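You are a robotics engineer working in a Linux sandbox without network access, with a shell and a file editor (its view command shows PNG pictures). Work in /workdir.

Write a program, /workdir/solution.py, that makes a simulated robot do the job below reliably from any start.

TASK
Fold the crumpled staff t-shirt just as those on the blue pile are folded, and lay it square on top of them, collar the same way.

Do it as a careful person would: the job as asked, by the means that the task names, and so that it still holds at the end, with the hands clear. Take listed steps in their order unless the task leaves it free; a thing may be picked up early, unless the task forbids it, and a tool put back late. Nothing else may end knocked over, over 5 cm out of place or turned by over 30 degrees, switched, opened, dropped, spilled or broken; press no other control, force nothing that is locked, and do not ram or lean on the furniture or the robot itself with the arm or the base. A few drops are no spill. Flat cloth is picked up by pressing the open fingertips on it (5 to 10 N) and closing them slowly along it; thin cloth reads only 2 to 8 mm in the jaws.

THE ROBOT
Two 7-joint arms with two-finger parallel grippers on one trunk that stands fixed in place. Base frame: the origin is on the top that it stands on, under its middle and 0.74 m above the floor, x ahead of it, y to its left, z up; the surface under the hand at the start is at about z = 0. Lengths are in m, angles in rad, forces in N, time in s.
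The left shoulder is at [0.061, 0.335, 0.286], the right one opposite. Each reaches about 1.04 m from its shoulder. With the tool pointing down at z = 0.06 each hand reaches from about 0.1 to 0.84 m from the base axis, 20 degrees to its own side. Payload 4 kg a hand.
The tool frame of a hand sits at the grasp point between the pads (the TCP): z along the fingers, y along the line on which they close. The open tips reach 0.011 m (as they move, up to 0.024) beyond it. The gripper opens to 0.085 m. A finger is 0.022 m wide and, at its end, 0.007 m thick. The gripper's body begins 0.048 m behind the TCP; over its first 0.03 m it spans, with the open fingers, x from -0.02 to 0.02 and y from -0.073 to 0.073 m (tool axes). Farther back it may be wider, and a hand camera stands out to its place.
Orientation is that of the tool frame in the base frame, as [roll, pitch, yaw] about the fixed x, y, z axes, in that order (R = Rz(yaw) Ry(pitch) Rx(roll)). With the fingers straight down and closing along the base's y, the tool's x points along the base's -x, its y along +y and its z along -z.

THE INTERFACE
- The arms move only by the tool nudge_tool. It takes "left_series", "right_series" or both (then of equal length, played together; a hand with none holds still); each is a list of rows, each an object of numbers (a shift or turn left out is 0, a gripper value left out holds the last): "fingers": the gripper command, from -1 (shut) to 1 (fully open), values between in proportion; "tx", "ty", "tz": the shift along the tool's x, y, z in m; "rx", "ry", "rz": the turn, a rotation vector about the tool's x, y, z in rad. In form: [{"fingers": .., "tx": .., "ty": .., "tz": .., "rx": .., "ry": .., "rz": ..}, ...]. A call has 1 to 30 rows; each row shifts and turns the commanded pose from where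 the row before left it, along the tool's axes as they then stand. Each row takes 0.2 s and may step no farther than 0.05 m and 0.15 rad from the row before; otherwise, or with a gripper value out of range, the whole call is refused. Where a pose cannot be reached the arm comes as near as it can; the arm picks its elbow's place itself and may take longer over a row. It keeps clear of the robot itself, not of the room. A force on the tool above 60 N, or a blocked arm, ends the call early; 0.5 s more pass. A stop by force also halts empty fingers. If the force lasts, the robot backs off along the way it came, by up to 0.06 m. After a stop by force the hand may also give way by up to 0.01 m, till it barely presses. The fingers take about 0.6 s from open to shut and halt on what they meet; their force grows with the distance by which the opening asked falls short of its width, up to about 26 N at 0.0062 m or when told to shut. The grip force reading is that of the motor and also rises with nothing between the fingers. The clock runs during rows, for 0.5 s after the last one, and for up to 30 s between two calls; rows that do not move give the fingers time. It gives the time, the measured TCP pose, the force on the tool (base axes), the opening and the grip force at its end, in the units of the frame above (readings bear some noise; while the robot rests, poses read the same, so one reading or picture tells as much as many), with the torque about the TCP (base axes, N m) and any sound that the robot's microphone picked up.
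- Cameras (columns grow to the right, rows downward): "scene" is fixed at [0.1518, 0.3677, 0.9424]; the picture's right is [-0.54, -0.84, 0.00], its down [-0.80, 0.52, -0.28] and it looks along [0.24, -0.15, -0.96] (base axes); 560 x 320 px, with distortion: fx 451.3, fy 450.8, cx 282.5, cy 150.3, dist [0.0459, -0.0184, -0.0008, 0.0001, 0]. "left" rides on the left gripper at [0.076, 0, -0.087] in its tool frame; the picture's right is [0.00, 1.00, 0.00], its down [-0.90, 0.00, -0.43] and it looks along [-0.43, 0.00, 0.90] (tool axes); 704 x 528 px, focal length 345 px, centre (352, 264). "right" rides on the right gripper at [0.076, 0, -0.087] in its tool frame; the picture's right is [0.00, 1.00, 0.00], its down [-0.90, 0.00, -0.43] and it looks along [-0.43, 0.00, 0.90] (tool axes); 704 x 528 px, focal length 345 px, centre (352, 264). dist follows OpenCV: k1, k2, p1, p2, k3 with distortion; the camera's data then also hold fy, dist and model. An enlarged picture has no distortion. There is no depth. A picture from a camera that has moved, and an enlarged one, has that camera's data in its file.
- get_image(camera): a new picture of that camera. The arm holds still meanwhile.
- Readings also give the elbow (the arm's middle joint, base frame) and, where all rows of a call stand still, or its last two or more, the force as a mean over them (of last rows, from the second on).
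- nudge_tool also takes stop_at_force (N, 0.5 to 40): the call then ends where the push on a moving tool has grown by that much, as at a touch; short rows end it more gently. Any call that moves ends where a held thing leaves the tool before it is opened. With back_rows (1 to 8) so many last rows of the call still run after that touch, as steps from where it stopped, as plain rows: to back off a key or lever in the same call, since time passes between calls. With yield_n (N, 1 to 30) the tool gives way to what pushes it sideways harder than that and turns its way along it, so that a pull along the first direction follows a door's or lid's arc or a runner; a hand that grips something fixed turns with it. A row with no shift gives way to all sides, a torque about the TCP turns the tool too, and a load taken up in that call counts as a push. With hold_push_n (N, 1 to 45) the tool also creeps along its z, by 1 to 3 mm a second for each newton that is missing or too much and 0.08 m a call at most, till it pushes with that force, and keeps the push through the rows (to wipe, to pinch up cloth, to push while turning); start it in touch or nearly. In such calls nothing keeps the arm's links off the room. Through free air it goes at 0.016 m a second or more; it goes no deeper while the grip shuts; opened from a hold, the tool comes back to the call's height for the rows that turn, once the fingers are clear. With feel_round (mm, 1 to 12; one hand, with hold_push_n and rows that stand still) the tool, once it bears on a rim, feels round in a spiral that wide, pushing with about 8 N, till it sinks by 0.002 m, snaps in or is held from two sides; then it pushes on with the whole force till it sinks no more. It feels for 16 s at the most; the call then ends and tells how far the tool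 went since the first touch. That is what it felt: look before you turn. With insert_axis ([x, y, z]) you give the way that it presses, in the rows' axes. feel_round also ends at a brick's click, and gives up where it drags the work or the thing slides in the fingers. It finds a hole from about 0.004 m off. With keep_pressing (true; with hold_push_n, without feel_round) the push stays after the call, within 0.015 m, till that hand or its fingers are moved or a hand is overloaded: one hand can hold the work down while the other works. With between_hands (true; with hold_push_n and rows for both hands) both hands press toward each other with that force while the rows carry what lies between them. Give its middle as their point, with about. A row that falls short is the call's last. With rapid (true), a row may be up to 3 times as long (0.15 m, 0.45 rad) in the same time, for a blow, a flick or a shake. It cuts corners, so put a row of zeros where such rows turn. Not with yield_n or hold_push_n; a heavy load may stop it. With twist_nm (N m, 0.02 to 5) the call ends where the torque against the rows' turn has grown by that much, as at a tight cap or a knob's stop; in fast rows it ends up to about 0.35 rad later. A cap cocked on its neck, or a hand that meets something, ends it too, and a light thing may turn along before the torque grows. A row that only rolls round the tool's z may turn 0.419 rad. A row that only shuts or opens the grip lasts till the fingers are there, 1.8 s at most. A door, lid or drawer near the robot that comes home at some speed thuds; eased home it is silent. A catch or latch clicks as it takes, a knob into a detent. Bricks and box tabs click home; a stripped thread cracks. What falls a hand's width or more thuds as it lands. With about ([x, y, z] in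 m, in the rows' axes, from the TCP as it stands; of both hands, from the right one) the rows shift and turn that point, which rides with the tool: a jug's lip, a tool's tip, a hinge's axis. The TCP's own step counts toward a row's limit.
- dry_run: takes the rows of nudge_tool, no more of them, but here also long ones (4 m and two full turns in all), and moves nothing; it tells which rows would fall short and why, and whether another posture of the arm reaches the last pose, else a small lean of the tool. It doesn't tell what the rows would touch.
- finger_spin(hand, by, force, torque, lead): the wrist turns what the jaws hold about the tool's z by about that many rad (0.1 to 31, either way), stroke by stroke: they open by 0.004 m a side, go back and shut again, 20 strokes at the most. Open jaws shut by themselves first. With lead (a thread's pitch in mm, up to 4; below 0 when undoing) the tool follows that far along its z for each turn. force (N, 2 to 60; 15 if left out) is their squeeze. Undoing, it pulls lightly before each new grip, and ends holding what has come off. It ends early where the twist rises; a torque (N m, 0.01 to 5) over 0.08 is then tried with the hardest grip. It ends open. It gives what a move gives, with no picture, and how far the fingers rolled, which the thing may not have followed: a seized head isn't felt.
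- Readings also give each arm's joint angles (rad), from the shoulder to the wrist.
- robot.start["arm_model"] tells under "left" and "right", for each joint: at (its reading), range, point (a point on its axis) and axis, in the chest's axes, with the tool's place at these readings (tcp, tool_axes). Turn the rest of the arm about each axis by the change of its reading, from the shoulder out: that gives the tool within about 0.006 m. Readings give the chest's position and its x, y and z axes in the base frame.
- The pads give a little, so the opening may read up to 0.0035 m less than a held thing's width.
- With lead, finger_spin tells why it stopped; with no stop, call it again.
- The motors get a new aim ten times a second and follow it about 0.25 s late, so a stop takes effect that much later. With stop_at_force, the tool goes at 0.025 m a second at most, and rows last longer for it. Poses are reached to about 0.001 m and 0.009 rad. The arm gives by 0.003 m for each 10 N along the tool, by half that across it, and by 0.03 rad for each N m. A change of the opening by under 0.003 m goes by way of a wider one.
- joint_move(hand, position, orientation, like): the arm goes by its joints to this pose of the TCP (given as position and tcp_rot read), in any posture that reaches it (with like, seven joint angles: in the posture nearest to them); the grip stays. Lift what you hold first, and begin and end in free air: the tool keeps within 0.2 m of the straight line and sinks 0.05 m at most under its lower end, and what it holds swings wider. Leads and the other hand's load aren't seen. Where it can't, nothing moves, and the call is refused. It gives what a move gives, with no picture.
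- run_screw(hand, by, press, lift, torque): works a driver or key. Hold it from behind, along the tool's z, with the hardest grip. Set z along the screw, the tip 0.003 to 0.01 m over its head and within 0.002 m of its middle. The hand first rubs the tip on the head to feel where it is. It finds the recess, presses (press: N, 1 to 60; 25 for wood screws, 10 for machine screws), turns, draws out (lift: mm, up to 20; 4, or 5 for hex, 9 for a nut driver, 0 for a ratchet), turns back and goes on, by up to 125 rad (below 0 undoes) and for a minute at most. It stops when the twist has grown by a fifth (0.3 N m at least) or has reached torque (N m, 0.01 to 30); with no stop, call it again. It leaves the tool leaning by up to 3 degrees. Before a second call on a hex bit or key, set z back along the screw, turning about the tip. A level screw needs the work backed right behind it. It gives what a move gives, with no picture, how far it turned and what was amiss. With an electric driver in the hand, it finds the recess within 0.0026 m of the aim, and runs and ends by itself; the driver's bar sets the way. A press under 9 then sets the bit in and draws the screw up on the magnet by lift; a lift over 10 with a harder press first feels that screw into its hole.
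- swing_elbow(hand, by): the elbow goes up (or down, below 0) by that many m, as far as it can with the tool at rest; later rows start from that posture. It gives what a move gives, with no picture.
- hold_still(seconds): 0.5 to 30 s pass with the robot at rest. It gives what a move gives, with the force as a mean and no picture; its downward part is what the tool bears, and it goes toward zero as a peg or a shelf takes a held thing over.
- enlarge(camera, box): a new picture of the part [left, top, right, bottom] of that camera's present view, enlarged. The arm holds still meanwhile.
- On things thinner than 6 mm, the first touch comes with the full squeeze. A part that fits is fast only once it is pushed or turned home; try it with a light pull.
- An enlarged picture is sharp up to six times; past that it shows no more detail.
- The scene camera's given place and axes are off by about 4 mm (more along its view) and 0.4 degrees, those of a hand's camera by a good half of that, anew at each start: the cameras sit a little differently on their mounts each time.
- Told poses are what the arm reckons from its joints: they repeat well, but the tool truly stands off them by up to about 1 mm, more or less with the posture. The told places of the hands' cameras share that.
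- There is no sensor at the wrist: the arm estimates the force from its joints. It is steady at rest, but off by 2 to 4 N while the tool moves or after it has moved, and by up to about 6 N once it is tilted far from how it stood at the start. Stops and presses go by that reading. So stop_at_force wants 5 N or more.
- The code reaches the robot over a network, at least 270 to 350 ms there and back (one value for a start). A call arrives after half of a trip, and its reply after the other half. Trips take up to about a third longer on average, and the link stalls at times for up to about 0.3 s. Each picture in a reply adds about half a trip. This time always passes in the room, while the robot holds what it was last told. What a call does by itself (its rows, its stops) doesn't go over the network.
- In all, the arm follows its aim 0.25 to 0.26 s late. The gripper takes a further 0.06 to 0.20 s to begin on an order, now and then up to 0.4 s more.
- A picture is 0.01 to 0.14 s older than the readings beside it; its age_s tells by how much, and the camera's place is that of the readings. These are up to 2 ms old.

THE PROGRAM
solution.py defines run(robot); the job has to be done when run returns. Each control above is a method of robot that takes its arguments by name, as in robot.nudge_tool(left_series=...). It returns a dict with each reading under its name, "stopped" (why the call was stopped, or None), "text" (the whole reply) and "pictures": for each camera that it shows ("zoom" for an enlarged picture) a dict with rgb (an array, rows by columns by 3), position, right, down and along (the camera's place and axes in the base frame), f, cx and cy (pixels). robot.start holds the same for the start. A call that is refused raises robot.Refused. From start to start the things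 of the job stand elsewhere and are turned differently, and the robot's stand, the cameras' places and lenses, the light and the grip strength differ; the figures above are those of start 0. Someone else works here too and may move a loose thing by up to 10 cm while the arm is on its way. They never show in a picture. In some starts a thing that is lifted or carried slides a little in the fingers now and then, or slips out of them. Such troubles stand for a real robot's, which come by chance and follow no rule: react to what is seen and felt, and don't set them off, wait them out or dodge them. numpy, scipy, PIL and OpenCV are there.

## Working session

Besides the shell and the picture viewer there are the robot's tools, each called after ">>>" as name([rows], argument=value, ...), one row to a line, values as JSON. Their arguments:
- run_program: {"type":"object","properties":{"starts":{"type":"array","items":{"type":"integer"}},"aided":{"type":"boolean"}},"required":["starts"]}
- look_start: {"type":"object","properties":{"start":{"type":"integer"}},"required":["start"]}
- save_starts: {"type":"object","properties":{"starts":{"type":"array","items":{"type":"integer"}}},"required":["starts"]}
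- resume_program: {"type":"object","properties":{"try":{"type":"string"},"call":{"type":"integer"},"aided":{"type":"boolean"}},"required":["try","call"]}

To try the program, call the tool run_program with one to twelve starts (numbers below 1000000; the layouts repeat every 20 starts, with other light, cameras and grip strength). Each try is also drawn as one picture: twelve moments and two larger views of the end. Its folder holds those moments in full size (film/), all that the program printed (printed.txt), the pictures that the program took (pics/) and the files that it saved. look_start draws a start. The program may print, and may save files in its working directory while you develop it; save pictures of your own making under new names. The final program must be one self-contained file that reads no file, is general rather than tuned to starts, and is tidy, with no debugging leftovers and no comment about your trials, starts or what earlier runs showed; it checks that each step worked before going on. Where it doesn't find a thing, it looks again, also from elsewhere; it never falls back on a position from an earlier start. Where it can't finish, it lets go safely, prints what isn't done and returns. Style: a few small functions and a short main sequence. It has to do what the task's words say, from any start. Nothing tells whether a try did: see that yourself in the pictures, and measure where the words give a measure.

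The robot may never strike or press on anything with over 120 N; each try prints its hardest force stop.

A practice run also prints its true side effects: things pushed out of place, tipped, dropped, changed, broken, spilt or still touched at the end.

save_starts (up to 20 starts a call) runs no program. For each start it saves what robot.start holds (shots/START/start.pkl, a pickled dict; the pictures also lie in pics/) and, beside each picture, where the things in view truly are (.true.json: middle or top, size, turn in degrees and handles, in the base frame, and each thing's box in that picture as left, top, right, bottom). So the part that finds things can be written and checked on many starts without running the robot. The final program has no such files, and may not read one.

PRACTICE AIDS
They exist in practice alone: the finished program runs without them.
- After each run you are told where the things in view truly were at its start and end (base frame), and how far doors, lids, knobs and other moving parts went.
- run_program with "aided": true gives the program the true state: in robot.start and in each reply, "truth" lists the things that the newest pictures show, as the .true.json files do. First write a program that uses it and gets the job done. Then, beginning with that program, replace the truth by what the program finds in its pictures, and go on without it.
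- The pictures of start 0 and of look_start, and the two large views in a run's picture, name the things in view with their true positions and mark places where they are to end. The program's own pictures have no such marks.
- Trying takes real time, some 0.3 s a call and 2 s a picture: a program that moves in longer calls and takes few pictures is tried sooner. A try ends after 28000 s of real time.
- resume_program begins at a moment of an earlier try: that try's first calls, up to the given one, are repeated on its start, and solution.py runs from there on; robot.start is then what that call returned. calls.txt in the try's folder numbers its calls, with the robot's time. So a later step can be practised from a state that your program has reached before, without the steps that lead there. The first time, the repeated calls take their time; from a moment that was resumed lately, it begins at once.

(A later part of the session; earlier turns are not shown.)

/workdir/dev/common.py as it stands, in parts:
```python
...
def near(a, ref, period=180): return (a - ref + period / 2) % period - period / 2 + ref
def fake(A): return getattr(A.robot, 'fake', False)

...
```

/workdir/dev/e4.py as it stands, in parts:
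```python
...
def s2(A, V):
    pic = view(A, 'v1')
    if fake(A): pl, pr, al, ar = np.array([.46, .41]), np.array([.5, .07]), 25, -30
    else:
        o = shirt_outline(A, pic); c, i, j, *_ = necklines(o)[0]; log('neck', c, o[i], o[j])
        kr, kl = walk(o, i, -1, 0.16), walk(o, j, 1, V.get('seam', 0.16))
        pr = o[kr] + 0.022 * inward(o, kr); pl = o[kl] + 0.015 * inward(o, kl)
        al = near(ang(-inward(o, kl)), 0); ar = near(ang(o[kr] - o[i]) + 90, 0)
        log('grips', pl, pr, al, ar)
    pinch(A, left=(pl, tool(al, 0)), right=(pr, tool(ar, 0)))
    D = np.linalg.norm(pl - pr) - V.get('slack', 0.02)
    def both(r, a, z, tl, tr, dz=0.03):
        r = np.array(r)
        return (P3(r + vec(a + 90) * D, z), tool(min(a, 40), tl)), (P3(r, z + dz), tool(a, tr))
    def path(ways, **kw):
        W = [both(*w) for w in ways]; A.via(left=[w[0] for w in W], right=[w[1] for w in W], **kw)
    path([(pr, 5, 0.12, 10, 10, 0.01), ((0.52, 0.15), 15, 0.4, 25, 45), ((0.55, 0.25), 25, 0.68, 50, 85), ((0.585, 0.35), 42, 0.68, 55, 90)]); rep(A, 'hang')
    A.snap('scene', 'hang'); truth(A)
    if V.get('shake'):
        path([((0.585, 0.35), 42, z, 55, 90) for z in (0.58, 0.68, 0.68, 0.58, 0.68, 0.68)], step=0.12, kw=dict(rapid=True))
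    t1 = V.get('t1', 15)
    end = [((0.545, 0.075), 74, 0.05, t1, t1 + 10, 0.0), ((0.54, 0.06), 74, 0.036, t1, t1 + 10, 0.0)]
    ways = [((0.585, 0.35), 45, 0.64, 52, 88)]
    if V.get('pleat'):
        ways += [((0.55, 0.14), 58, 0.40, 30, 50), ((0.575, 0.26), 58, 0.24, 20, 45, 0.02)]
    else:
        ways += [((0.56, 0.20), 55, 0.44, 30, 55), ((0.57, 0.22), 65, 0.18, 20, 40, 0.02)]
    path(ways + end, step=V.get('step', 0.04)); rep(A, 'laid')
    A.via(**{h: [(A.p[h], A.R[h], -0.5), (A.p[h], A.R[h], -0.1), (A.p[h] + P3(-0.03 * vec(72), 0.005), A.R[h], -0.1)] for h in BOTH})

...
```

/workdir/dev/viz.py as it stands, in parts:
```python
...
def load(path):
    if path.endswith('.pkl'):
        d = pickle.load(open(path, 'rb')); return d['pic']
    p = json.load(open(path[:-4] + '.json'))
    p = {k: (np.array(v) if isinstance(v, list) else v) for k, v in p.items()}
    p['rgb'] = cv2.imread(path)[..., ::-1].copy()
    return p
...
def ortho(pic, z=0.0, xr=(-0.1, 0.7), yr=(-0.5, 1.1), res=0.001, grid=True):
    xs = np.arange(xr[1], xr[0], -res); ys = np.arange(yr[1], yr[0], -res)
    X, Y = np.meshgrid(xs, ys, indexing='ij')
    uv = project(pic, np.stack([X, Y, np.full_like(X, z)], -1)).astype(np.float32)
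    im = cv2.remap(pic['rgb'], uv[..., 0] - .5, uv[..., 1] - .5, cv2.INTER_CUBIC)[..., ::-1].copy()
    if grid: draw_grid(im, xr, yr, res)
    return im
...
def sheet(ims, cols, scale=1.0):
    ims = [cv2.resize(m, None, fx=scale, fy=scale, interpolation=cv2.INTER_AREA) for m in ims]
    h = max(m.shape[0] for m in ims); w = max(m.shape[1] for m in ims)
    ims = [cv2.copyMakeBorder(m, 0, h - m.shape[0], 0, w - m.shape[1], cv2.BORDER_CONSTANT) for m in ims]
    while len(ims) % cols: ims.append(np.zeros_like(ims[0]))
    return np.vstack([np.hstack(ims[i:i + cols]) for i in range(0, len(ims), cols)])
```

```bash
cd /workdir/dev; python3 - <<'E'
s=open('e4.py').read()
s=s.replace("0.68, 50, 85)","0.68, 40, 85)").replace("0.68, 55, 90)","0.68, 38, 90)").replace("z, 55, 90)","z, 38, 90)").replace("0.64, 52, 88)","0.64, 32, 88)")
s=s.replace("0.40, 30, 50)","0.40, 0, 50)").replace("0.24, 20, 45","0.24, -5, 45").replace("0.44, 30, 55)","0.44, 5, 55)").replace("0.18, 20, 40","0.18, -5, 40")
s=s.replace("0.05, t1, t1 + 10","0.05, t1 - 15, t1 + 10").replace("0.036, t1, t1 + 10","0.036, t1 - 15, t1 + 10")
open('e4.py','w').write(s)
E
cat lib.py vis.py common.py e4.py > ../solution.py; python3 mock.py 0 20 40 60 80 100 120 140 160 180 200 220 | grep -v sim; grep -A2 -E "hang\]|laid\]" /tmp/mock/log.txt
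```

```text
=== start 0
   WARN call 14 {'left j4': 2.49}
   WARN call 15 {'left j4': 2.49}
=== start 20
   WARN call 14 {'left j4': 2.49}
   WARN call 15 {'left j4': 2.49}
=== start 40
   WARN call 15 {'left j4': 2.49}
   WARN call 16 {'left j4': 2.49}
=== start 60
   WARN call 15 {'left j4': 2.49}
   WARN call 16 {'left j4': 2.49}
=== start 80
=== start 100
   WARN call 14 {'left j4': 2.51}
   WARN call 15 {'left j4': 2.51}
=== start 120
   WARN call 14 {'left j4': 2.49}
   WARN call 15 {'left j4': 2.49}
   WARN call 21 {'left j6': 1.99}
=== start 140
   WARN call 14 {'left j4': 2.49}
   WARN call 15 {'left j4': 2.49}
=== start 160
   WARN call 14 {'left j4': 2.49}
   WARN call 15 {'left j4': 2.49}
=== start 180
   WARN call 15 {'left j4': 2.47}
   WARN call 16 {'left j4': 2.47}
=== start 200
   WARN call 14 {'left j4': 2.49}
   WARN call 15 {'left j4': 2.49}
=== start 220
   WARN call 14 {'left j4': 2.5, 'left SHORT': 0.013, 'left j7': -3.05}
   WARN call 15 {'left j4': 2.51, 'left j7': -3.03}
[hang] real 0 t 32.0
    l [0.3592, 0.6007, 0.68] F [0, 0, 0] open 0.004 0 q [-0.07, -0.06, 0.61, 0.85, 0.04, 1.67, 0.01]
    r [0.585, 0.35, 0.71] F [0, 0, 0] open 0.004 0 q [1.03, 0.65, 0.07, 0.62, 0.69, 0.39, -0.7]
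[laid] real 1 t 38.1
    l [0.2158, 0.1531, 0.0361] F [0, 0, 0] open 0.004 0 q [0.67, 0.58, -0.54, 2.5, 1.24, 0.48, -3.05]
    r [0.54, 0.06, 0.036] F [0, 0, 0] open 0.004 0 q [0.06, 1.01, -0.68, 1.71, 0.53, 0.16, 0.44]
```

```bash
cd /workdir/dev; python3 - <<'E'
s=open('e4.py').read()
s=s.replace("((0.545, 0.075), 74, 0.05, t1 - 15,","((0.568, 0.065), 76, 0.05, 0,").replace("((0.54, 0.06), 74, 0.036, t1 - 15,","((0.565, 0.05), 76, 0.036, 0,")
s=s.replace("((0.57, 0.22), 65,","((0.585, 0.22), 65,")
open('e4.py','w').write(s)
E
cat lib.py vis.py common.py e4.py > ../solution.py; python3 mock.py 0 20 40 60 80 100 120 140 160 180 200 220 | grep -v sim
```

```text
=== start 0
=== start 20
=== start 40
=== start 60
=== start 80
=== start 100
   WARN call 14 {'left j4': 2.48}
=== start 120
   WARN call 21 {'left j6': 1.98}
=== start 140
=== start 160
=== start 180
=== start 200
=== start 220
   WARN call 14 {'left j4': 2.48}
```

>>> run_program(starts=[0,20,40,60,80,100,120,140,160,180,200,220], aided=true)

```text
start 0: the program ran to its end; ended at 85 s after 26 calls; force stops 0; side effects: none; picture: runs/007_start0/film.png
truly, at the start (base frame, m): crumpled staff t-shirt middle [0.281, 0.432, 0.022], its own corners (two of the hem, then the upper outer ends) [[0.177, 0.532, 0.002], [0.161, 0.4, 0.001], [0.17, 0.547, 0.025], [0.369, 0.436, 0.027]], the middle of its top edge [0.492, 0.52, 0.002], 27% lying open
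truly, at the end (base frame, m): crumpled staff t-shirt middle [0.572, 0.22, 0.03], its own corners (two of the hem, then the upper outer ends) [[0.566, 0.384, 0.002], [0.636, 0.296, 0.001], [0.547, 0.344, 0.066], [0.483, 0.147, 0.021]], the middle of its top edge [0.627, 0.08, 0.035], 17% lying open

start 20: the program ran to its end; ended at 95 s after 26 calls; force stops 0; side effects: none; picture: runs/007_start20/film.png
truly, at the start (base frame, m): crumpled staff t-shirt middle [0.281, 0.432, 0.022], its own corners (two of the hem, then the upper outer ends) [[0.177, 0.532, 0.002], [0.161, 0.4, 0.001], [0.17, 0.547, 0.025], [0.369, 0.436, 0.027]], the middle of its top edge [0.492, 0.52, 0.002], 27% lying open
truly, at the end (base frame, m): crumpled staff t-shirt middle [0.44, 0.108, 0.03], its own corners (two of the hem, then the upper outer ends) [[0.561, 0.234, 0.002], [0.342, 0.052, 0.002], [0.486, 0.014, 0.016], [0.418, 0.127, 0.001]], the middle of its top edge [0.536, -0.002, 0.005], 18% lying open

start 40: the program ran to its end; ended at 99 s after 27 calls; force stops 0; side effects: none; picture: runs/007_start40/film.png
truly, at the start (base frame, m): crumpled staff t-shirt middle [0.281, 0.432, 0.022], its own corners (two of the hem, then the upper outer ends) [[0.177, 0.532, 0.002], [0.161, 0.4, 0.001], [0.17, 0.547, 0.025], [0.369, 0.436, 0.027]], the middle of its top edge [0.492, 0.52, 0.002], 27% lying open; folded staff t-shirt middle [0.195, 0.802, 0.029], turned -89.0 degrees; folded staff t-shirt middle [0.201, 0.794, 0.009], turned -91.0 degrees
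truly, at the end (base frame, m): crumpled staff t-shirt middle [0.418, 0.108, 0.031], its own corners (two of the hem, then the upper outer ends) [[0.542, 0.245, 0.008], [0.344, 0.035, 0.001], [0.48, 0.023, 0.019], [0.391, 0.111, 0.001]], the middle of its top edge [0.505, 0.004, 0.002], 17% lying open

start 60: the program ran to its end; ended at 111 s after 27 calls; force stops 0; side effects: none; picture: runs/007_start60/film.png
truly, at the start (base frame, m): crumpled staff t-shirt middle [0.281, 0.432, 0.022], its own corners (two of the hem, then the upper outer ends) [[0.177, 0.532, 0.002], [0.161, 0.4, 0.001], [0.17, 0.547, 0.025], [0.369, 0.436, 0.027]], the middle of its top edge [0.492, 0.52, 0.002], 27% lying open; folded staff t-shirt middle [0.195, 0.802, 0.029], turned -89.0 degrees; folded staff t-shirt middle [0.201, 0.794, 0.009], turned -91.0 degrees
truly, at the end (base frame, m): crumpled staff t-shirt middle [0.433, 0.1, 0.032], its own corners (two of the hem, then the upper outer ends) [[0.543, 0.185, 0.005], [0.338, 0.093, 0.002], [0.512, 0.017, 0.006], [0.37, 0.092, 0.006]], the middle of its top edge [0.496, -0.014, 0.017], 15% lying open

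start 80: the program ran to its end; ended at 94 s after 26 calls; force stops 0; side effects: none; picture: runs/007_start80/film.png
truly, at the start (base frame, m): crumpled staff t-shirt middle [0.281, 0.432, 0.022], its own corners (two of the hem, then the upper outer ends) [[0.177, 0.532, 0.002], [0.161, 0.4, 0.001], [0.17, 0.547, 0.025], [0.369, 0.436, 0.027]], the middle of its top edge [0.492, 0.52, 0.002], 27% lying open
truly, at the end (base frame, m): crumpled staff t-shirt middle [0.441, 0.106, 0.032], its own corners (two of the hem, then the upper outer ends) [[0.537, 0.245, 0.014], [0.319, 0.12, 0.002], [0.468, 0.032, 0.047], [0.418, 0.079, 0.003]], the middle of its top edge [0.539, -0.01, 0.011], 17% lying open

start 100: the program ran to its end; ended at 98 s after 26 calls; force stops 0; side effects: none; picture: runs/007_start100/film.png
truly, at the start (base frame, m): crumpled staff t-shirt middle [0.281, 0.432, 0.022], its own corners (two of the hem, then the upper outer ends) [[0.177, 0.532, 0.002], [0.161, 0.4, 0.001], [0.17, 0.547, 0.025], [0.369, 0.436, 0.027]], the middle of its top edge [0.492, 0.52, 0.002], 27% lying open
truly, at the end (base frame, m): crumpled staff t-shirt middle [0.438, 0.099, 0.035], its own corners (two of the hem, then the upper outer ends) [[0.554, 0.239, 0.006], [0.312, 0.114, 0.002], [0.485, 0.032, 0.044], [0.415, 0.106, 0.001]], the middle of its top edge [0.546, 0.002, 0.017], 16% lying open

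start 120: the program ran to its end; ended at 102 s after 26 calls; force stops 0; side effects: none; picture: runs/007_start120/film.png
truly, at the start (base frame, m): crumpled staff t-shirt middle [0.281, 0.432, 0.022], its own corners (two of the hem, then the upper outer ends) [[0.177, 0.532, 0.002], [0.161, 0.4, 0.001], [0.17, 0.547, 0.025], [0.369, 0.436, 0.027]], the middle of its top edge [0.492, 0.52, 0.002], 27% lying open
truly, at the end (base frame, m): crumpled staff t-shirt middle [0.425, 0.099, 0.035], its own corners (two of the hem, then the upper outer ends) [[0.536, 0.178, 0.002], [0.373, 0.096, 0.002], [0.501, 0.024, 0.005], [0.411, 0.082, 0.001]], the middle of its top edge [0.502, -0.013, 0.003], 14% lying open

start 140: the program ran to its end; ended at 91 s after 26 calls; force stops 0; side effects: none; picture: runs/007_start140/film.png
truly, at the start (base frame, m): crumpled staff t-shirt middle [0.281, 0.432, 0.022], its own corners (two of the hem, then the upper outer ends) [[0.177, 0.532, 0.002], [0.161, 0.4, 0.001], [0.17, 0.547, 0.025], [0.369, 0.436, 0.027]], the middle of its top edge [0.492, 0.52, 0.002], 27% lying open
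truly, at the end (base frame, m): crumpled staff t-shirt middle [0.427, 0.243, 0.014], its own corners (two of the hem, then the upper outer ends) [[0.634, 0.328, 0.002], [0.369, 0.546, 0.003], [0.298, 0.24, 0.034], [0.574, 0.158, 0.031]], the middle of its top edge [0.409, 0.017, 0.011], 51% lying open

start 160: the program ran to its end; ended at 96 s after 26 calls; force stops 0; side effects: none; picture: runs/007_start160/film.png
truly, at the start (base frame, m): crumpled staff t-shirt middle [0.281, 0.432, 0.022], its own corners (two of the hem, then the upper outer ends) [[0.177, 0.532, 0.002], [0.161, 0.4, 0.001], [0.17, 0.547, 0.025], [0.369, 0.436, 0.027]], the middle of its top edge [0.492, 0.52, 0.002], 27% lying open
truly, at the end (base frame, m): crumpled staff t-shirt middle [0.448, 0.107, 0.035], its own corners (two of the hem, then the upper outer ends) [[0.562, 0.218, 0.002], [0.346, 0.126, 0.009], [0.376, 0.076, 0.037], [0.408, 0.073, 0.001]], the middle of its top edge [0.532, -0.005, 0.018], 15% lying open

start 180: the program ran to its end; ended at 93 s after 27 calls; force stops 0; side effects: none; picture: runs/007_start180/film.png
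truly, at the start (base frame, m): crumpled staff t-shirt middle [0.281, 0.432, 0.022], its own corners (two of the hem, then the upper outer ends) [[0.177, 0.532, 0.002], [0.161, 0.4, 0.001], [0.17, 0.547, 0.025], [0.369, 0.436, 0.027]], the middle of its top edge [0.492, 0.52, 0.002], 27% lying open
truly, at the end (base frame, m): crumpled staff t-shirt middle [0.565, 0.206, 0.03], its own corners (two of the hem, then the upper outer ends) [[0.576, 0.29, 0.002], [0.594, 0.302, 0.002], [0.495, 0.325, 0.028], [0.529, 0.095, 0.033]], the middle of its top edge [0.613, 0.069, 0.057], 17% lying open

start 200: the program ran to its end; ended at 100 s after 26 calls; force stops 0; side effects: none; picture: runs/007_start200/film.png
truly, at the start (base frame, m): crumpled staff t-shirt middle [0.281, 0.432, 0.022], its own corners (two of the hem, then the upper outer ends) [[0.177, 0.532, 0.002], [0.161, 0.4, 0.001], [0.17, 0.547, 0.025], [0.369, 0.436, 0.027]], the middle of its top edge [0.492, 0.52, 0.002], 27% lying open; folded staff t-shirt middle [0.195, 0.802, 0.029], turned -89.0 degrees; folded staff t-shirt middle [0.201, 0.794, 0.009], turned -91.0 degrees
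truly, at the end (base frame, m): crumpled staff t-shirt middle [0.443, 0.092, 0.035], its own corners (two of the hem, then the upper outer ends) [[0.588, 0.229, 0.002], [0.378, 0.126, 0.005], [0.48, -0.008, 0.01], [0.424, 0.045, 0.001]], the middle of its top edge [0.502, -0.022, 0.014], 16% lying open

start 220: the program ran to its end; ended at 99 s after 26 calls; force stops 0; side effects: none; picture: runs/007_start220/film.png
truly, at the start (base frame, m): crumpled staff t-shirt middle [0.281, 0.432, 0.022], its own corners (two of the hem, then the upper outer ends) [[0.177, 0.532, 0.002], [0.161, 0.4, 0.001], [0.17, 0.547, 0.025], [0.369, 0.436, 0.027]], the middle of its top edge [0.492, 0.52, 0.002], 27% lying open
truly, at the end (base frame, m): crumpled staff t-shirt middle [0.445, 0.097, 0.032], its own corners (two of the hem, then the upper outer ends) [[0.571, 0.231, 0.002], [0.351, 0.117, 0.001], [0.495, 0.023, 0.037], [0.415, 0.105, 0.003]], the middle of its top edge [0.52, -0.007, 0.011], 17% lying open
```

```bash
cd /workdir/dev; cat > sh.py <<'E'
"""sh.py RUN TAG[,TAG] [starts] : ortho views of saved pictures"""
from viz import *
import glob, os, re
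run, tags = sys.argv[1], sys.argv[2].split(',')
dirs = sorted(glob.glob(f'/workdir/runs/{run}_*'), key=lambda d: int(re.findall(r'start(\d+)', d)[0]))
if len(sys.argv) > 3 and sys.argv[3] != 'all': dirs = [d for d in dirs if re.findall(r'start(\d+)', d)[0] in sys.argv[3].split(',')]
res = float(os.environ.get('RES', 0.002)); cols = int(os.environ.get('COLS', 4)); ims = []
for d in dirs:
    for t in tags:
        f = glob.glob(f'{d}/p_{t}_*.pkl')
        if not f: continue
        p = load(f[0])
        im = p['rgb'][..., ::-1].copy() if os.environ.get('RAW') else ortho(p, z=float(os.environ.get('Z', 0.005)), xr=eval(os.environ.get('XR', '(0.08,0.68)')), yr=eval(os.environ.get('YR', '(-0.1,0.8)')), res=res)
        cv2.putText(im, d.split('start')[-1] + ' ' + t, (30, 32), 0, .6, (255, 0, 255), 2); ims.append(im)
cv2.imwrite('o.png', sheet(ims, cols, float(os.environ.get('SC', 1))))
E
python3 sh.py 007 v2; cut -c1-220 ../runs/007_start0/log.txt; cut -c1-220 ../runs/007_start20/log.txt | head -32
```

```text
{}
[ready] real 20 t 16.6
    l [0.4198, 0.4199, 0.4395] F [0.1, -0.1, -0.1] open 0.0853 0.1 q [-0.27, 0.07, 0.01, 1.37, -0.03, 1.6, 0.28]
    r [0.4201, -0.1201, 0.2998] F [-0.4, -1.3, 0.3] open 0.0853 0.1 q [0.65, 0.04, 0.13, 1.91, -0.01, 0.84, 0.01]
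[near] real 36 t 20.3
    l [0.574, 0.4671, 0.0318] F [1.2, -0.2, 0.7] open 0.0423 0.0 q [-0.26, 0.73, -0.01, 2.07, -0.05, -0.14, 0.05]
[pinch] real 116 t 24.1
    l [0.5805, 0.4676, 0.0298] F [1.0, -2.4, 7.3] open 0.0024 25.8 q [-0.26, 0.74, -0.0, 2.05, -0.06, -0.14, 0.05]
[drag] real 215 t 27.6
    l [0.4971, 0.0705, 0.0301] F [-0.8, 1.2, 5.3] open 0.0024 25.5 q [0.68, 0.72, 0.14, 1.91, -0.06, 0.28, -0.26]
    r [0.4201, -0.1201, 0.2998] F [0.6, -0.5, 1.9] open 0.0853 0.0 q [0.65, 0.04, 0.13, 1.91, -0.01, 0.84, 0.01]
[v1] real 318 t 34.2
    l [0.4186, 0.3192, 0.4585] F [1.2, -0.3, -0.1] open 0.0853 0.2 q [0.36, 0.03, 0.35, 1.35, -0.01, 1.66, -0.01]
    r [0.4201, -0.1201, 0.2998] F [0.7, -1.2, 0.5] open 0.0853 0.2 q [0.65, 0.04, 0.13, 1.91, -0.01, 0.84, 0.01]
    truth {'own_corners': [[0.234, 0.523, 0.005], [0.18, 0.392, 0.002], [0.39, 0.514, 0.023], [0.388, 0.254, 0.026]], 'neck': [0.501, 0.17, 0.003], 'top_z': 0.073, 'lies_open': 0.31}
[near] real 337 t 37.9
    l [0.4588, 0.4121, 0.0295] F [0.4, -0.1, 0.8] open 0.0428 0.0 q [0.02, 0.68, 0.33, 2.0, -0.4, 0.53, 0.15]
    r [0.4995, 0.0689, 0.029] F [0.9, -1.2, 1.4] open 0.0423 0.0 q [0.84, 0.96, 0.22, 1.26, -0.22, 0.94, -1.11]
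[pinch] real 408 t 41.0
    l [0.4597, 0.4116, 0.0239] F [0.2, -1.6, 6.0] open 0.0 21.2 q [0.02, 0.69, 0.31, 2.0, -0.41, 0.51, 0.16]
    r [0.4999, 0.0705, 0.0275] F [-1.3, 0.5, 8.3] open 0.0024 26.2 q [0.84, 0.96, 0.22, 1.26, -0.22, 0.94, -1.1]
[hang] real 555 t 46.4
    l [0.3715, 0.5877, 0.6787] F [2.4, 1.0, -1.3] open 0.0 21.5 q [-0.06, -0.06, 0.55, 0.86, 0.09, 1.67, -0.04]
    r [0.5845, 0.3506, 0.7062] F [-3.0, -1.9, -0.5] open 0.0024 25.6 q [1.08, 0.65, 0.18, 0.64, 0.6, 0.37, -0.68]
    truth {'own_corners': [[0.555, 0.452, 0.049], [0.637, 0.295, 0.002], [0.638, 0.435, 0.227], [0.54, 0.349, 0.474]], 'neck': [0.635, 0.386, 0.609], 'top_z': 0.716, 'lies_open': 0.07}
[laid] real 750 t 52.8
    l [0.2538, 0.126, 0.0359] F [-0.4, 0.2, 0.2] open 0.0 21.2 q [0.85, 0.52, 0.06, 2.39, -0.12, 0.24, -1.38]
    r [0.5659, 0.05, 0.0364] F [0.1, -1.6, 0.8] open 0.0024 25.9 q [0.14, 1.0, -0.62, 1.5, 0.4, 0.47, 0.56]
[v2] real 869 t 58.3
    l [0.4191, 0.3207, 0.4602] F [0.9, -0.4, 0.1] open 0.0853 0.1 q [0.49, 0.04, 0.49, 1.34, -0.02, 1.66, -0.0]
    r [0.4193, -0.1208, 0.2992] F [-0.2, -1.4, 1.4] open 0.0384 0.0 q [-0.0, 0.06, -0.56, 1.9, 0.06, 0.84, -0.05]
    truth {'own_corners': [[0.566, 0.384, 0.002], [0.636, 0.296, 0.001], [0.547, 0.344, 0.066], [0.483, 0.147, 0.021]], 'neck': [0.627, 0.08, 0.035], 'top_z': 0.098, 'lies_open': 0.17}
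[near] real 876 t 62.1
    l [0.4506, 0.5513, 0.0292] F [0.4, 0.4, 0.5] open 0.0428 0.0 q [-0.14, 0.78, 0.58, 1.86, -0.65, 0.7, 0.23]
    r [0.281, 0.1456, 0.0296] F [-0.8, -2.3, 1.4] open 0.0423 0.1 q [0.81, 0.93, -0.58, 1.54, 0.61, 0.87, -0.38]
[pinch] real 885 t 66.5
    l [0.4518, 0.5515, 0.0241] F [-0.6, 0.2, 7.6] open 0.0 18.0 q [-0.14, 0.79, 0.57, 1.86, -0.66, 0.68, 0.23]
    r [0.2814, 0.1462, 0.0245] F [-0.5, -1.1, 6.4] open 0.0 18.1 q [0.81, 0.94, -0.57, 1.54, 0.61, 0.85, -0.38]
[hang3] real 895 t 71.7
    l [0.4186, 0.6809, 0.5692] F [1.1, 0.0, 0.7] open 0.0 18.0 q [-0.61, 0.39, 0.92, 0.71, -0.88, 1.96, -0.53]
    r [0.4192, 0.0688, 0.5702] F [-3.2, -1.5, 1.7] open 0.0 18.3 q [0.12, 0.1, -0.92, 1.24, 0.33, 1.09, 0.53]
    truth {'own_corners': [[0.566, 0.384, 0.002], [0.636, 0.296, 0.001], [0.547, 0.344, 0.066], [0.483, 0.147, 0.021]], 'neck': [0.627, 0.08, 0.035], 'top_z': 0.098, 'lies_open': 0.17}
[laid3] real 908 t 77.8
    l [0.3422, 0.6829, 0.0579] F [9.1, 1.1, 15.7] open 0.0 18.0 q [-0.72, 0.72, 0.66, 2.1, -1.39, 0.86, 0.84]
    r [0.3357, 0.0682, 0.0493] F [-0.1, -1.2, 2.4] open 0.0 18.1 q [0.92, 0.77, -0.45, 1.92, 1.22, 0.78, -0.69]
[v3] real 920 t 84.1
    l [0.4201, 0.3207, 0.4609] F [1.6, 0.3, -0.9] open 0.0853 0.0 q [0.3, 0.04, 0.3, 1.33, -0.02, 1.67, -0.0]
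    r [0.4217, -0.1202, 0.2997] F [0.9, -2.4, 0.4] open 0.026 0.1 q [0.01, 0.07, -0.54, 1.88, 0.05, 0.84, -0.04]
    truth {'own_corners': [[0.566, 0.384, 0.002], [0.636, 0.296, 0.001], [0.547, 0.344, 0.066], [0.483, 0.147, 0.021]], 'neck': [0.627, 0.08, 0.035], 'top_z': 0.098, 'lies_open': 0.17}
{'pleat': 1}
[ready] real 19 t 16.4
    l [0.4204, 0.4203, 0.4397] F [0.2, 2.2, -2.1] open 0.0853 0.1 q [-0.23, 0.07, 0.04, 1.37, -0.03, 1.61, 0.27]
    r [0.4203, -0.1198, 0.3004] F [-0.2, 1.6, 0.0] open 0.0853 0.1 q [0.63, 0.04, 0.1, 1.9, -0.0, 0.85, 0.0]
[near] real 33 t 20.0
    l [0.5762, 0.4659, 0.0324] F [-1.5, 0.0, 0.4] open 0.0432 0.1 q [-0.26, 0.73, -0.0, 2.06, -0.05, -0.14, 0.05]
[pinch] real 148 t 25.2
    l [0.5822, 0.4663, 0.0292] F [-1.7, -1.5, 6.8] open 0.0032 34.8 q [-0.27, 0.74, -0.01, 2.05, -0.04, -0.15, 0.05]
[drag] real 256 t 28.7
    l [0.5006, 0.0691, 0.0302] F [-0.8, 2.6, 5.5] open 0.0032 34.7 q [0.69, 0.72, 0.15, 1.9, -0.05, 0.28, -0.28]
    r [0.4203, -0.1199, 0.3004] F [1.3, 0.4, -0.7] open 0.0853 0.1 q [0.63, 0.04, 0.1, 1.9, -0.0, 0.85, 0.0]
[v1] real 364 t 35.0
    l [0.4179, 0.3212, 0.4578] F [0.5, 0.5, -0.4] open 0.0853 0.1 q [0.35, 0.03, 0.35, 1.35, -0.02, 1.65, -0.0]
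    r [0.4203, -0.1198, 0.3004] F [1.0, 0.4, 0.0] open 0.0853 0.1 q [0.63, 0.04, 0.1, 1.9, -0.0, 0.85, 0.0]
    truth {'own_corners': [[0.24, 0.52, 0.004], [0.182, 0.391, 0.002], [0.4, 0.528, 0.01], [0.386, 0.254, 0.025]], 'neck': [0.51, 0.17, 0.002], 'top_z': 0.073, 'lies_open': 0.33}
[near] real 385 t 38.6
    l [0.4587, 0.4127, 0.0293] F [0.5, 0.8, 0.3] open 0.0421 0.1 q [0.03, 0.68, 0.33, 2.0, -0.4, 0.52, 0.14]
    r [0.4995, 0.0708, 0.0293] F [1.3, -0.3, 0.5] open 0.0429 0.1 q [0.84, 0.96, 0.2, 1.26, -0.21, 0.94, -1.12]
[pinch] real 713 t 51.2
    l [0.4609, 0.4128, 0.026] F [1.2, 0.2, 7.3] open 0.0027 34.8 q [0.01, 0.69, 0.31, 1.99, -0.4, 0.52, 0.15]
    r [0.5007, 0.0734, 0.0264] F [2.6, 3.6, 7.5] open 0.0065 4.0 q [0.83, 0.96, 0.2, 1.27, -0.22, 0.91, -1.11]
[hang] real 893 t 56.6
    l [0.3668, 0.5851, 0.6778] F [-0.3, 0.1, -1.2] open 0.0027 34.1 q [-0.04, -0.08, 0.52, 0.89, 0.12, 1.66, -0.07]
    r [0.588, 0.3555, 0.6991] F [-0.8, -0.5, -0.6] open 0.0043 35.1 q [1.06, 0.67, 0.15, 0.61, 0.59, 0.39, -0.64]
    truth {'own_corners': [[0.636, 0.336, 0.04], [0.373, 0.582, 0.061], [0.426, 0.605, 0.563], [0.542, 0.343, 0.475]], 'neck': [0.565, 0.442, 0.671], 'top_z': 0.718, 'lies_open': 0.11}
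[laid] real 1042 t 63.3
    l [0.252, 0.1266, 0.0365] F [1.9, 1.9, 0.8] open 0.0027 35.0 q [0.83, 0.52, 0.03, 2.4, -0.08, 0.23, -1.42]
    r [0.5643, 0.0539, 0.0362] F [0.9, -1.4, 2.3] open 0.0043 34.4 q [0.14, 1.01, -0.65, 1.5, 0.44, 0.47, 0.52]
[v2] real 1142 t 69.2
    l [0.4183, 0.3213, 0.4594] F [0.1, 0.1, -1.2] open 0.0848 0.1 q [0.46, 0.03, 0.47, 1.35, -0.02, 1.66, -0.0]
    r [0.4201, -0.1195, 0.3009] F [1.0, 1.2, 0.5] open 0.0383 0.0 q [-0.08, 0.08, -0.64, 1.88, 0.08, 0.85, -0.07]
    truth {'own_corners': [[0.623, 0.328, 0.001], [0.352, 0.53, 0.005], [0.246, 0.211, 0.017], [0.517, 0.175, 0.012]], 'neck': [0.467, 0.008, 0.002], 'top_z': 0.061, 'lies_open': 0.53}
```

View /workdir/dev/o.png

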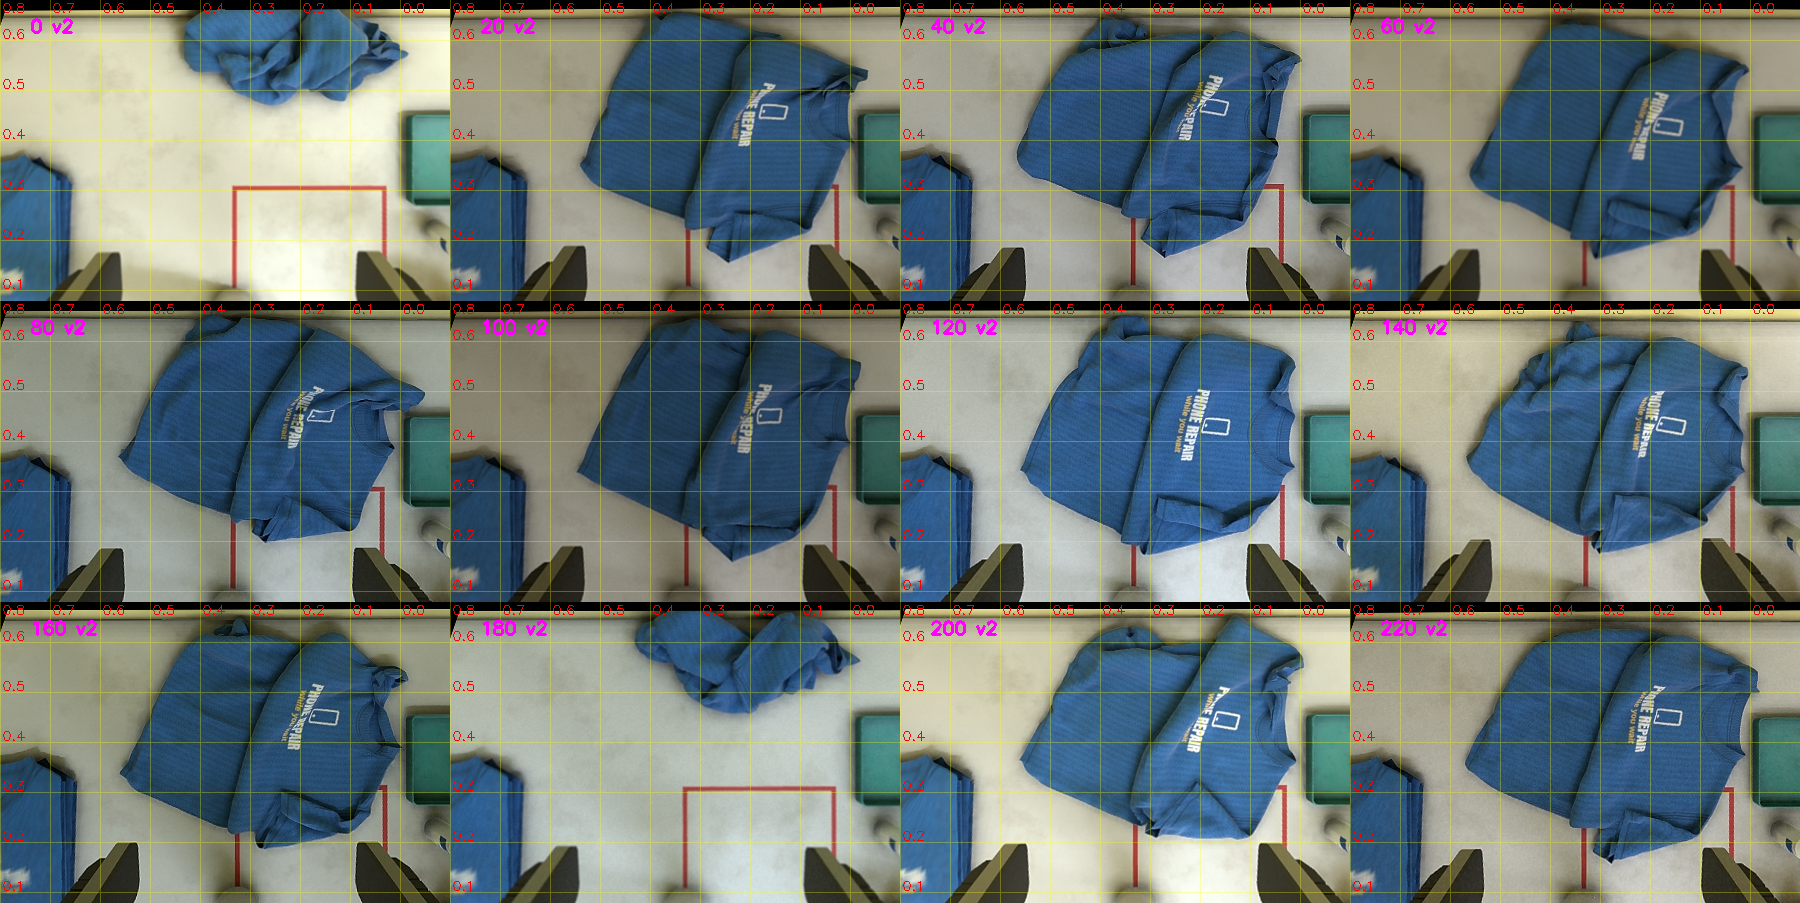

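```bash
cd /workdir/dev; sed -i "s/def fake(A): return getattr(A.robot, 'fake', False)/def fake(A): return type(A.robot).__name__ == 'Mock'/" common.py; python3 sh.py 007 v1; cp o.png o1.png; RES=0.001 COLS=3 XR='(0.1,0.68)' YR='(-0.05,0.62)' python3 sh.py 007 v2 20,60,100,120,160,220; for d in 0 20 40 60 80 100 120 140 160 180 200 220; do echo -n "$d: "; grep -E -A2 "^\[(pinch|hang)" ../runs/007_start$d/log.txt | grep -oE "t [0-9.]+$|open [0-9.]+ [0-9.]+" | tr '\n' ' ' | sed 's/open//g'; echo; done
```

```text
0: t 24.1  0.0024 25.8 t 27.6 t 41.0  0.0 21.2  0.0024 26.2 t 46.4  0.0 21.5  0.0024 25.6 t 66.5  0.0 18.0  0.0 18.1 t 71.7  0.0 18.0  0.0 18.3 
20: t 25.2  0.0032 34.8 t 28.7 t 51.2  0.0027 34.8  0.0065 4.0 t 56.6  0.0027 34.1  0.0043 35.1 t 77.2  0.0 27.7  0.0032 34.3 t 81.8  0.0 28.4  0.0032 34.8 
40: t 24.1  0.003 34.6 t 27.6 t 46.3  0.0022 34.4  0.0067 5.9 t 51.9  0.0022 33.7  0.0059 3.4 t 80.9  0.0 22.8  0.0033 36.3 t 85.7  0.0 22.9  0.0033 36.6 
60: t 33.6  0.0024 10.7 t 37.1 t 56.2  0.0036 15.5  0.0024 29.1 t 62.4  0.0036 15.0  0.0024 29.2 t 92.8  0.0 21.6  0.0032 42.0 t 97.9  0.0 21.5  0.0032 41.6 
80: t 23.8  0.0029 36.9 t 27.2 t 41.9  0.0013 42.1  0.0035 41.8 t 47.3  0.0013 42.0  0.0035 42.0 t 75.6  0.0 28.8  0.0032 41.6 t 80.4  0.0 28.6  0.0032 41.8 
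100: t 24.1  0.0036 28.1 t 27.6 t 45.8  0.0024 28.5  0.0052 4.7 t 51.3  0.0024 29.0  0.0048 4.0 t 77.6  0.0 23.5  0.0052 4.5 t 83.0  0.0 23.3  0.0036 29.0 
120: t 24.3  0.002 32.3 t 27.8 t 46.7  0.0055 3.6  0.0023 32.0 t 52.2  0.0032 32.0  0.0023 31.6 t 82.4  0.0 26.0  0.0049 3.7 t 87.9  0.0 25.9  0.0032 31.4 
140: t 24.6  0.0025 27.8 t 28.2 t 42.8  0.0036 32.1  0.0029 33.2 t 48.9  0.0036 31.1  0.0025 31.8 t 72.6  0.0 30.5  0.0076 4.0 t 77.7  0.0 30.4  0.0 32.1 
160: t 24.4  0.0032 27.7 t 27.9 t 48.1  0.0027 27.7  0.0068 4.4 t 53.5  0.0027 27.9  0.0041 28.3 t 77.3  0.0 6.7  0.0065 3.8 t 82.7  0.0 7.1  0.0032 27.3 
180: t 24.5  0.0023 31.1 t 28.0 t 46.2  0.0 25.9  0.0057 4.4 t 51.5  0.0 25.4  0.0034 32.1 t 74.9  0.0 23.7  0.0 25.5 t 80.6  0.0 23.9  0.0 26.0 
200: t 27.8  0.0024 38.1 t 31.3 t 50.6  0.002 35.6  0.0029 38.8 t 56.7  0.002 35.6  0.0029 38.3 t 82.3  0.0 31.7  0.0029 35.5 t 87.1  0.0 31.9  0.0029 35.8 
220: t 28.3  0.0061 3.1 t 31.8 t 51.2  0.0029 23.7  0.0068 3.2 t 57.2  0.0029 23.9  0.0043 23.4 t 81.6  0.0 15.9  0.0065 3.6 t 86.8  0.0 16.1  0.0036 23.6 
```

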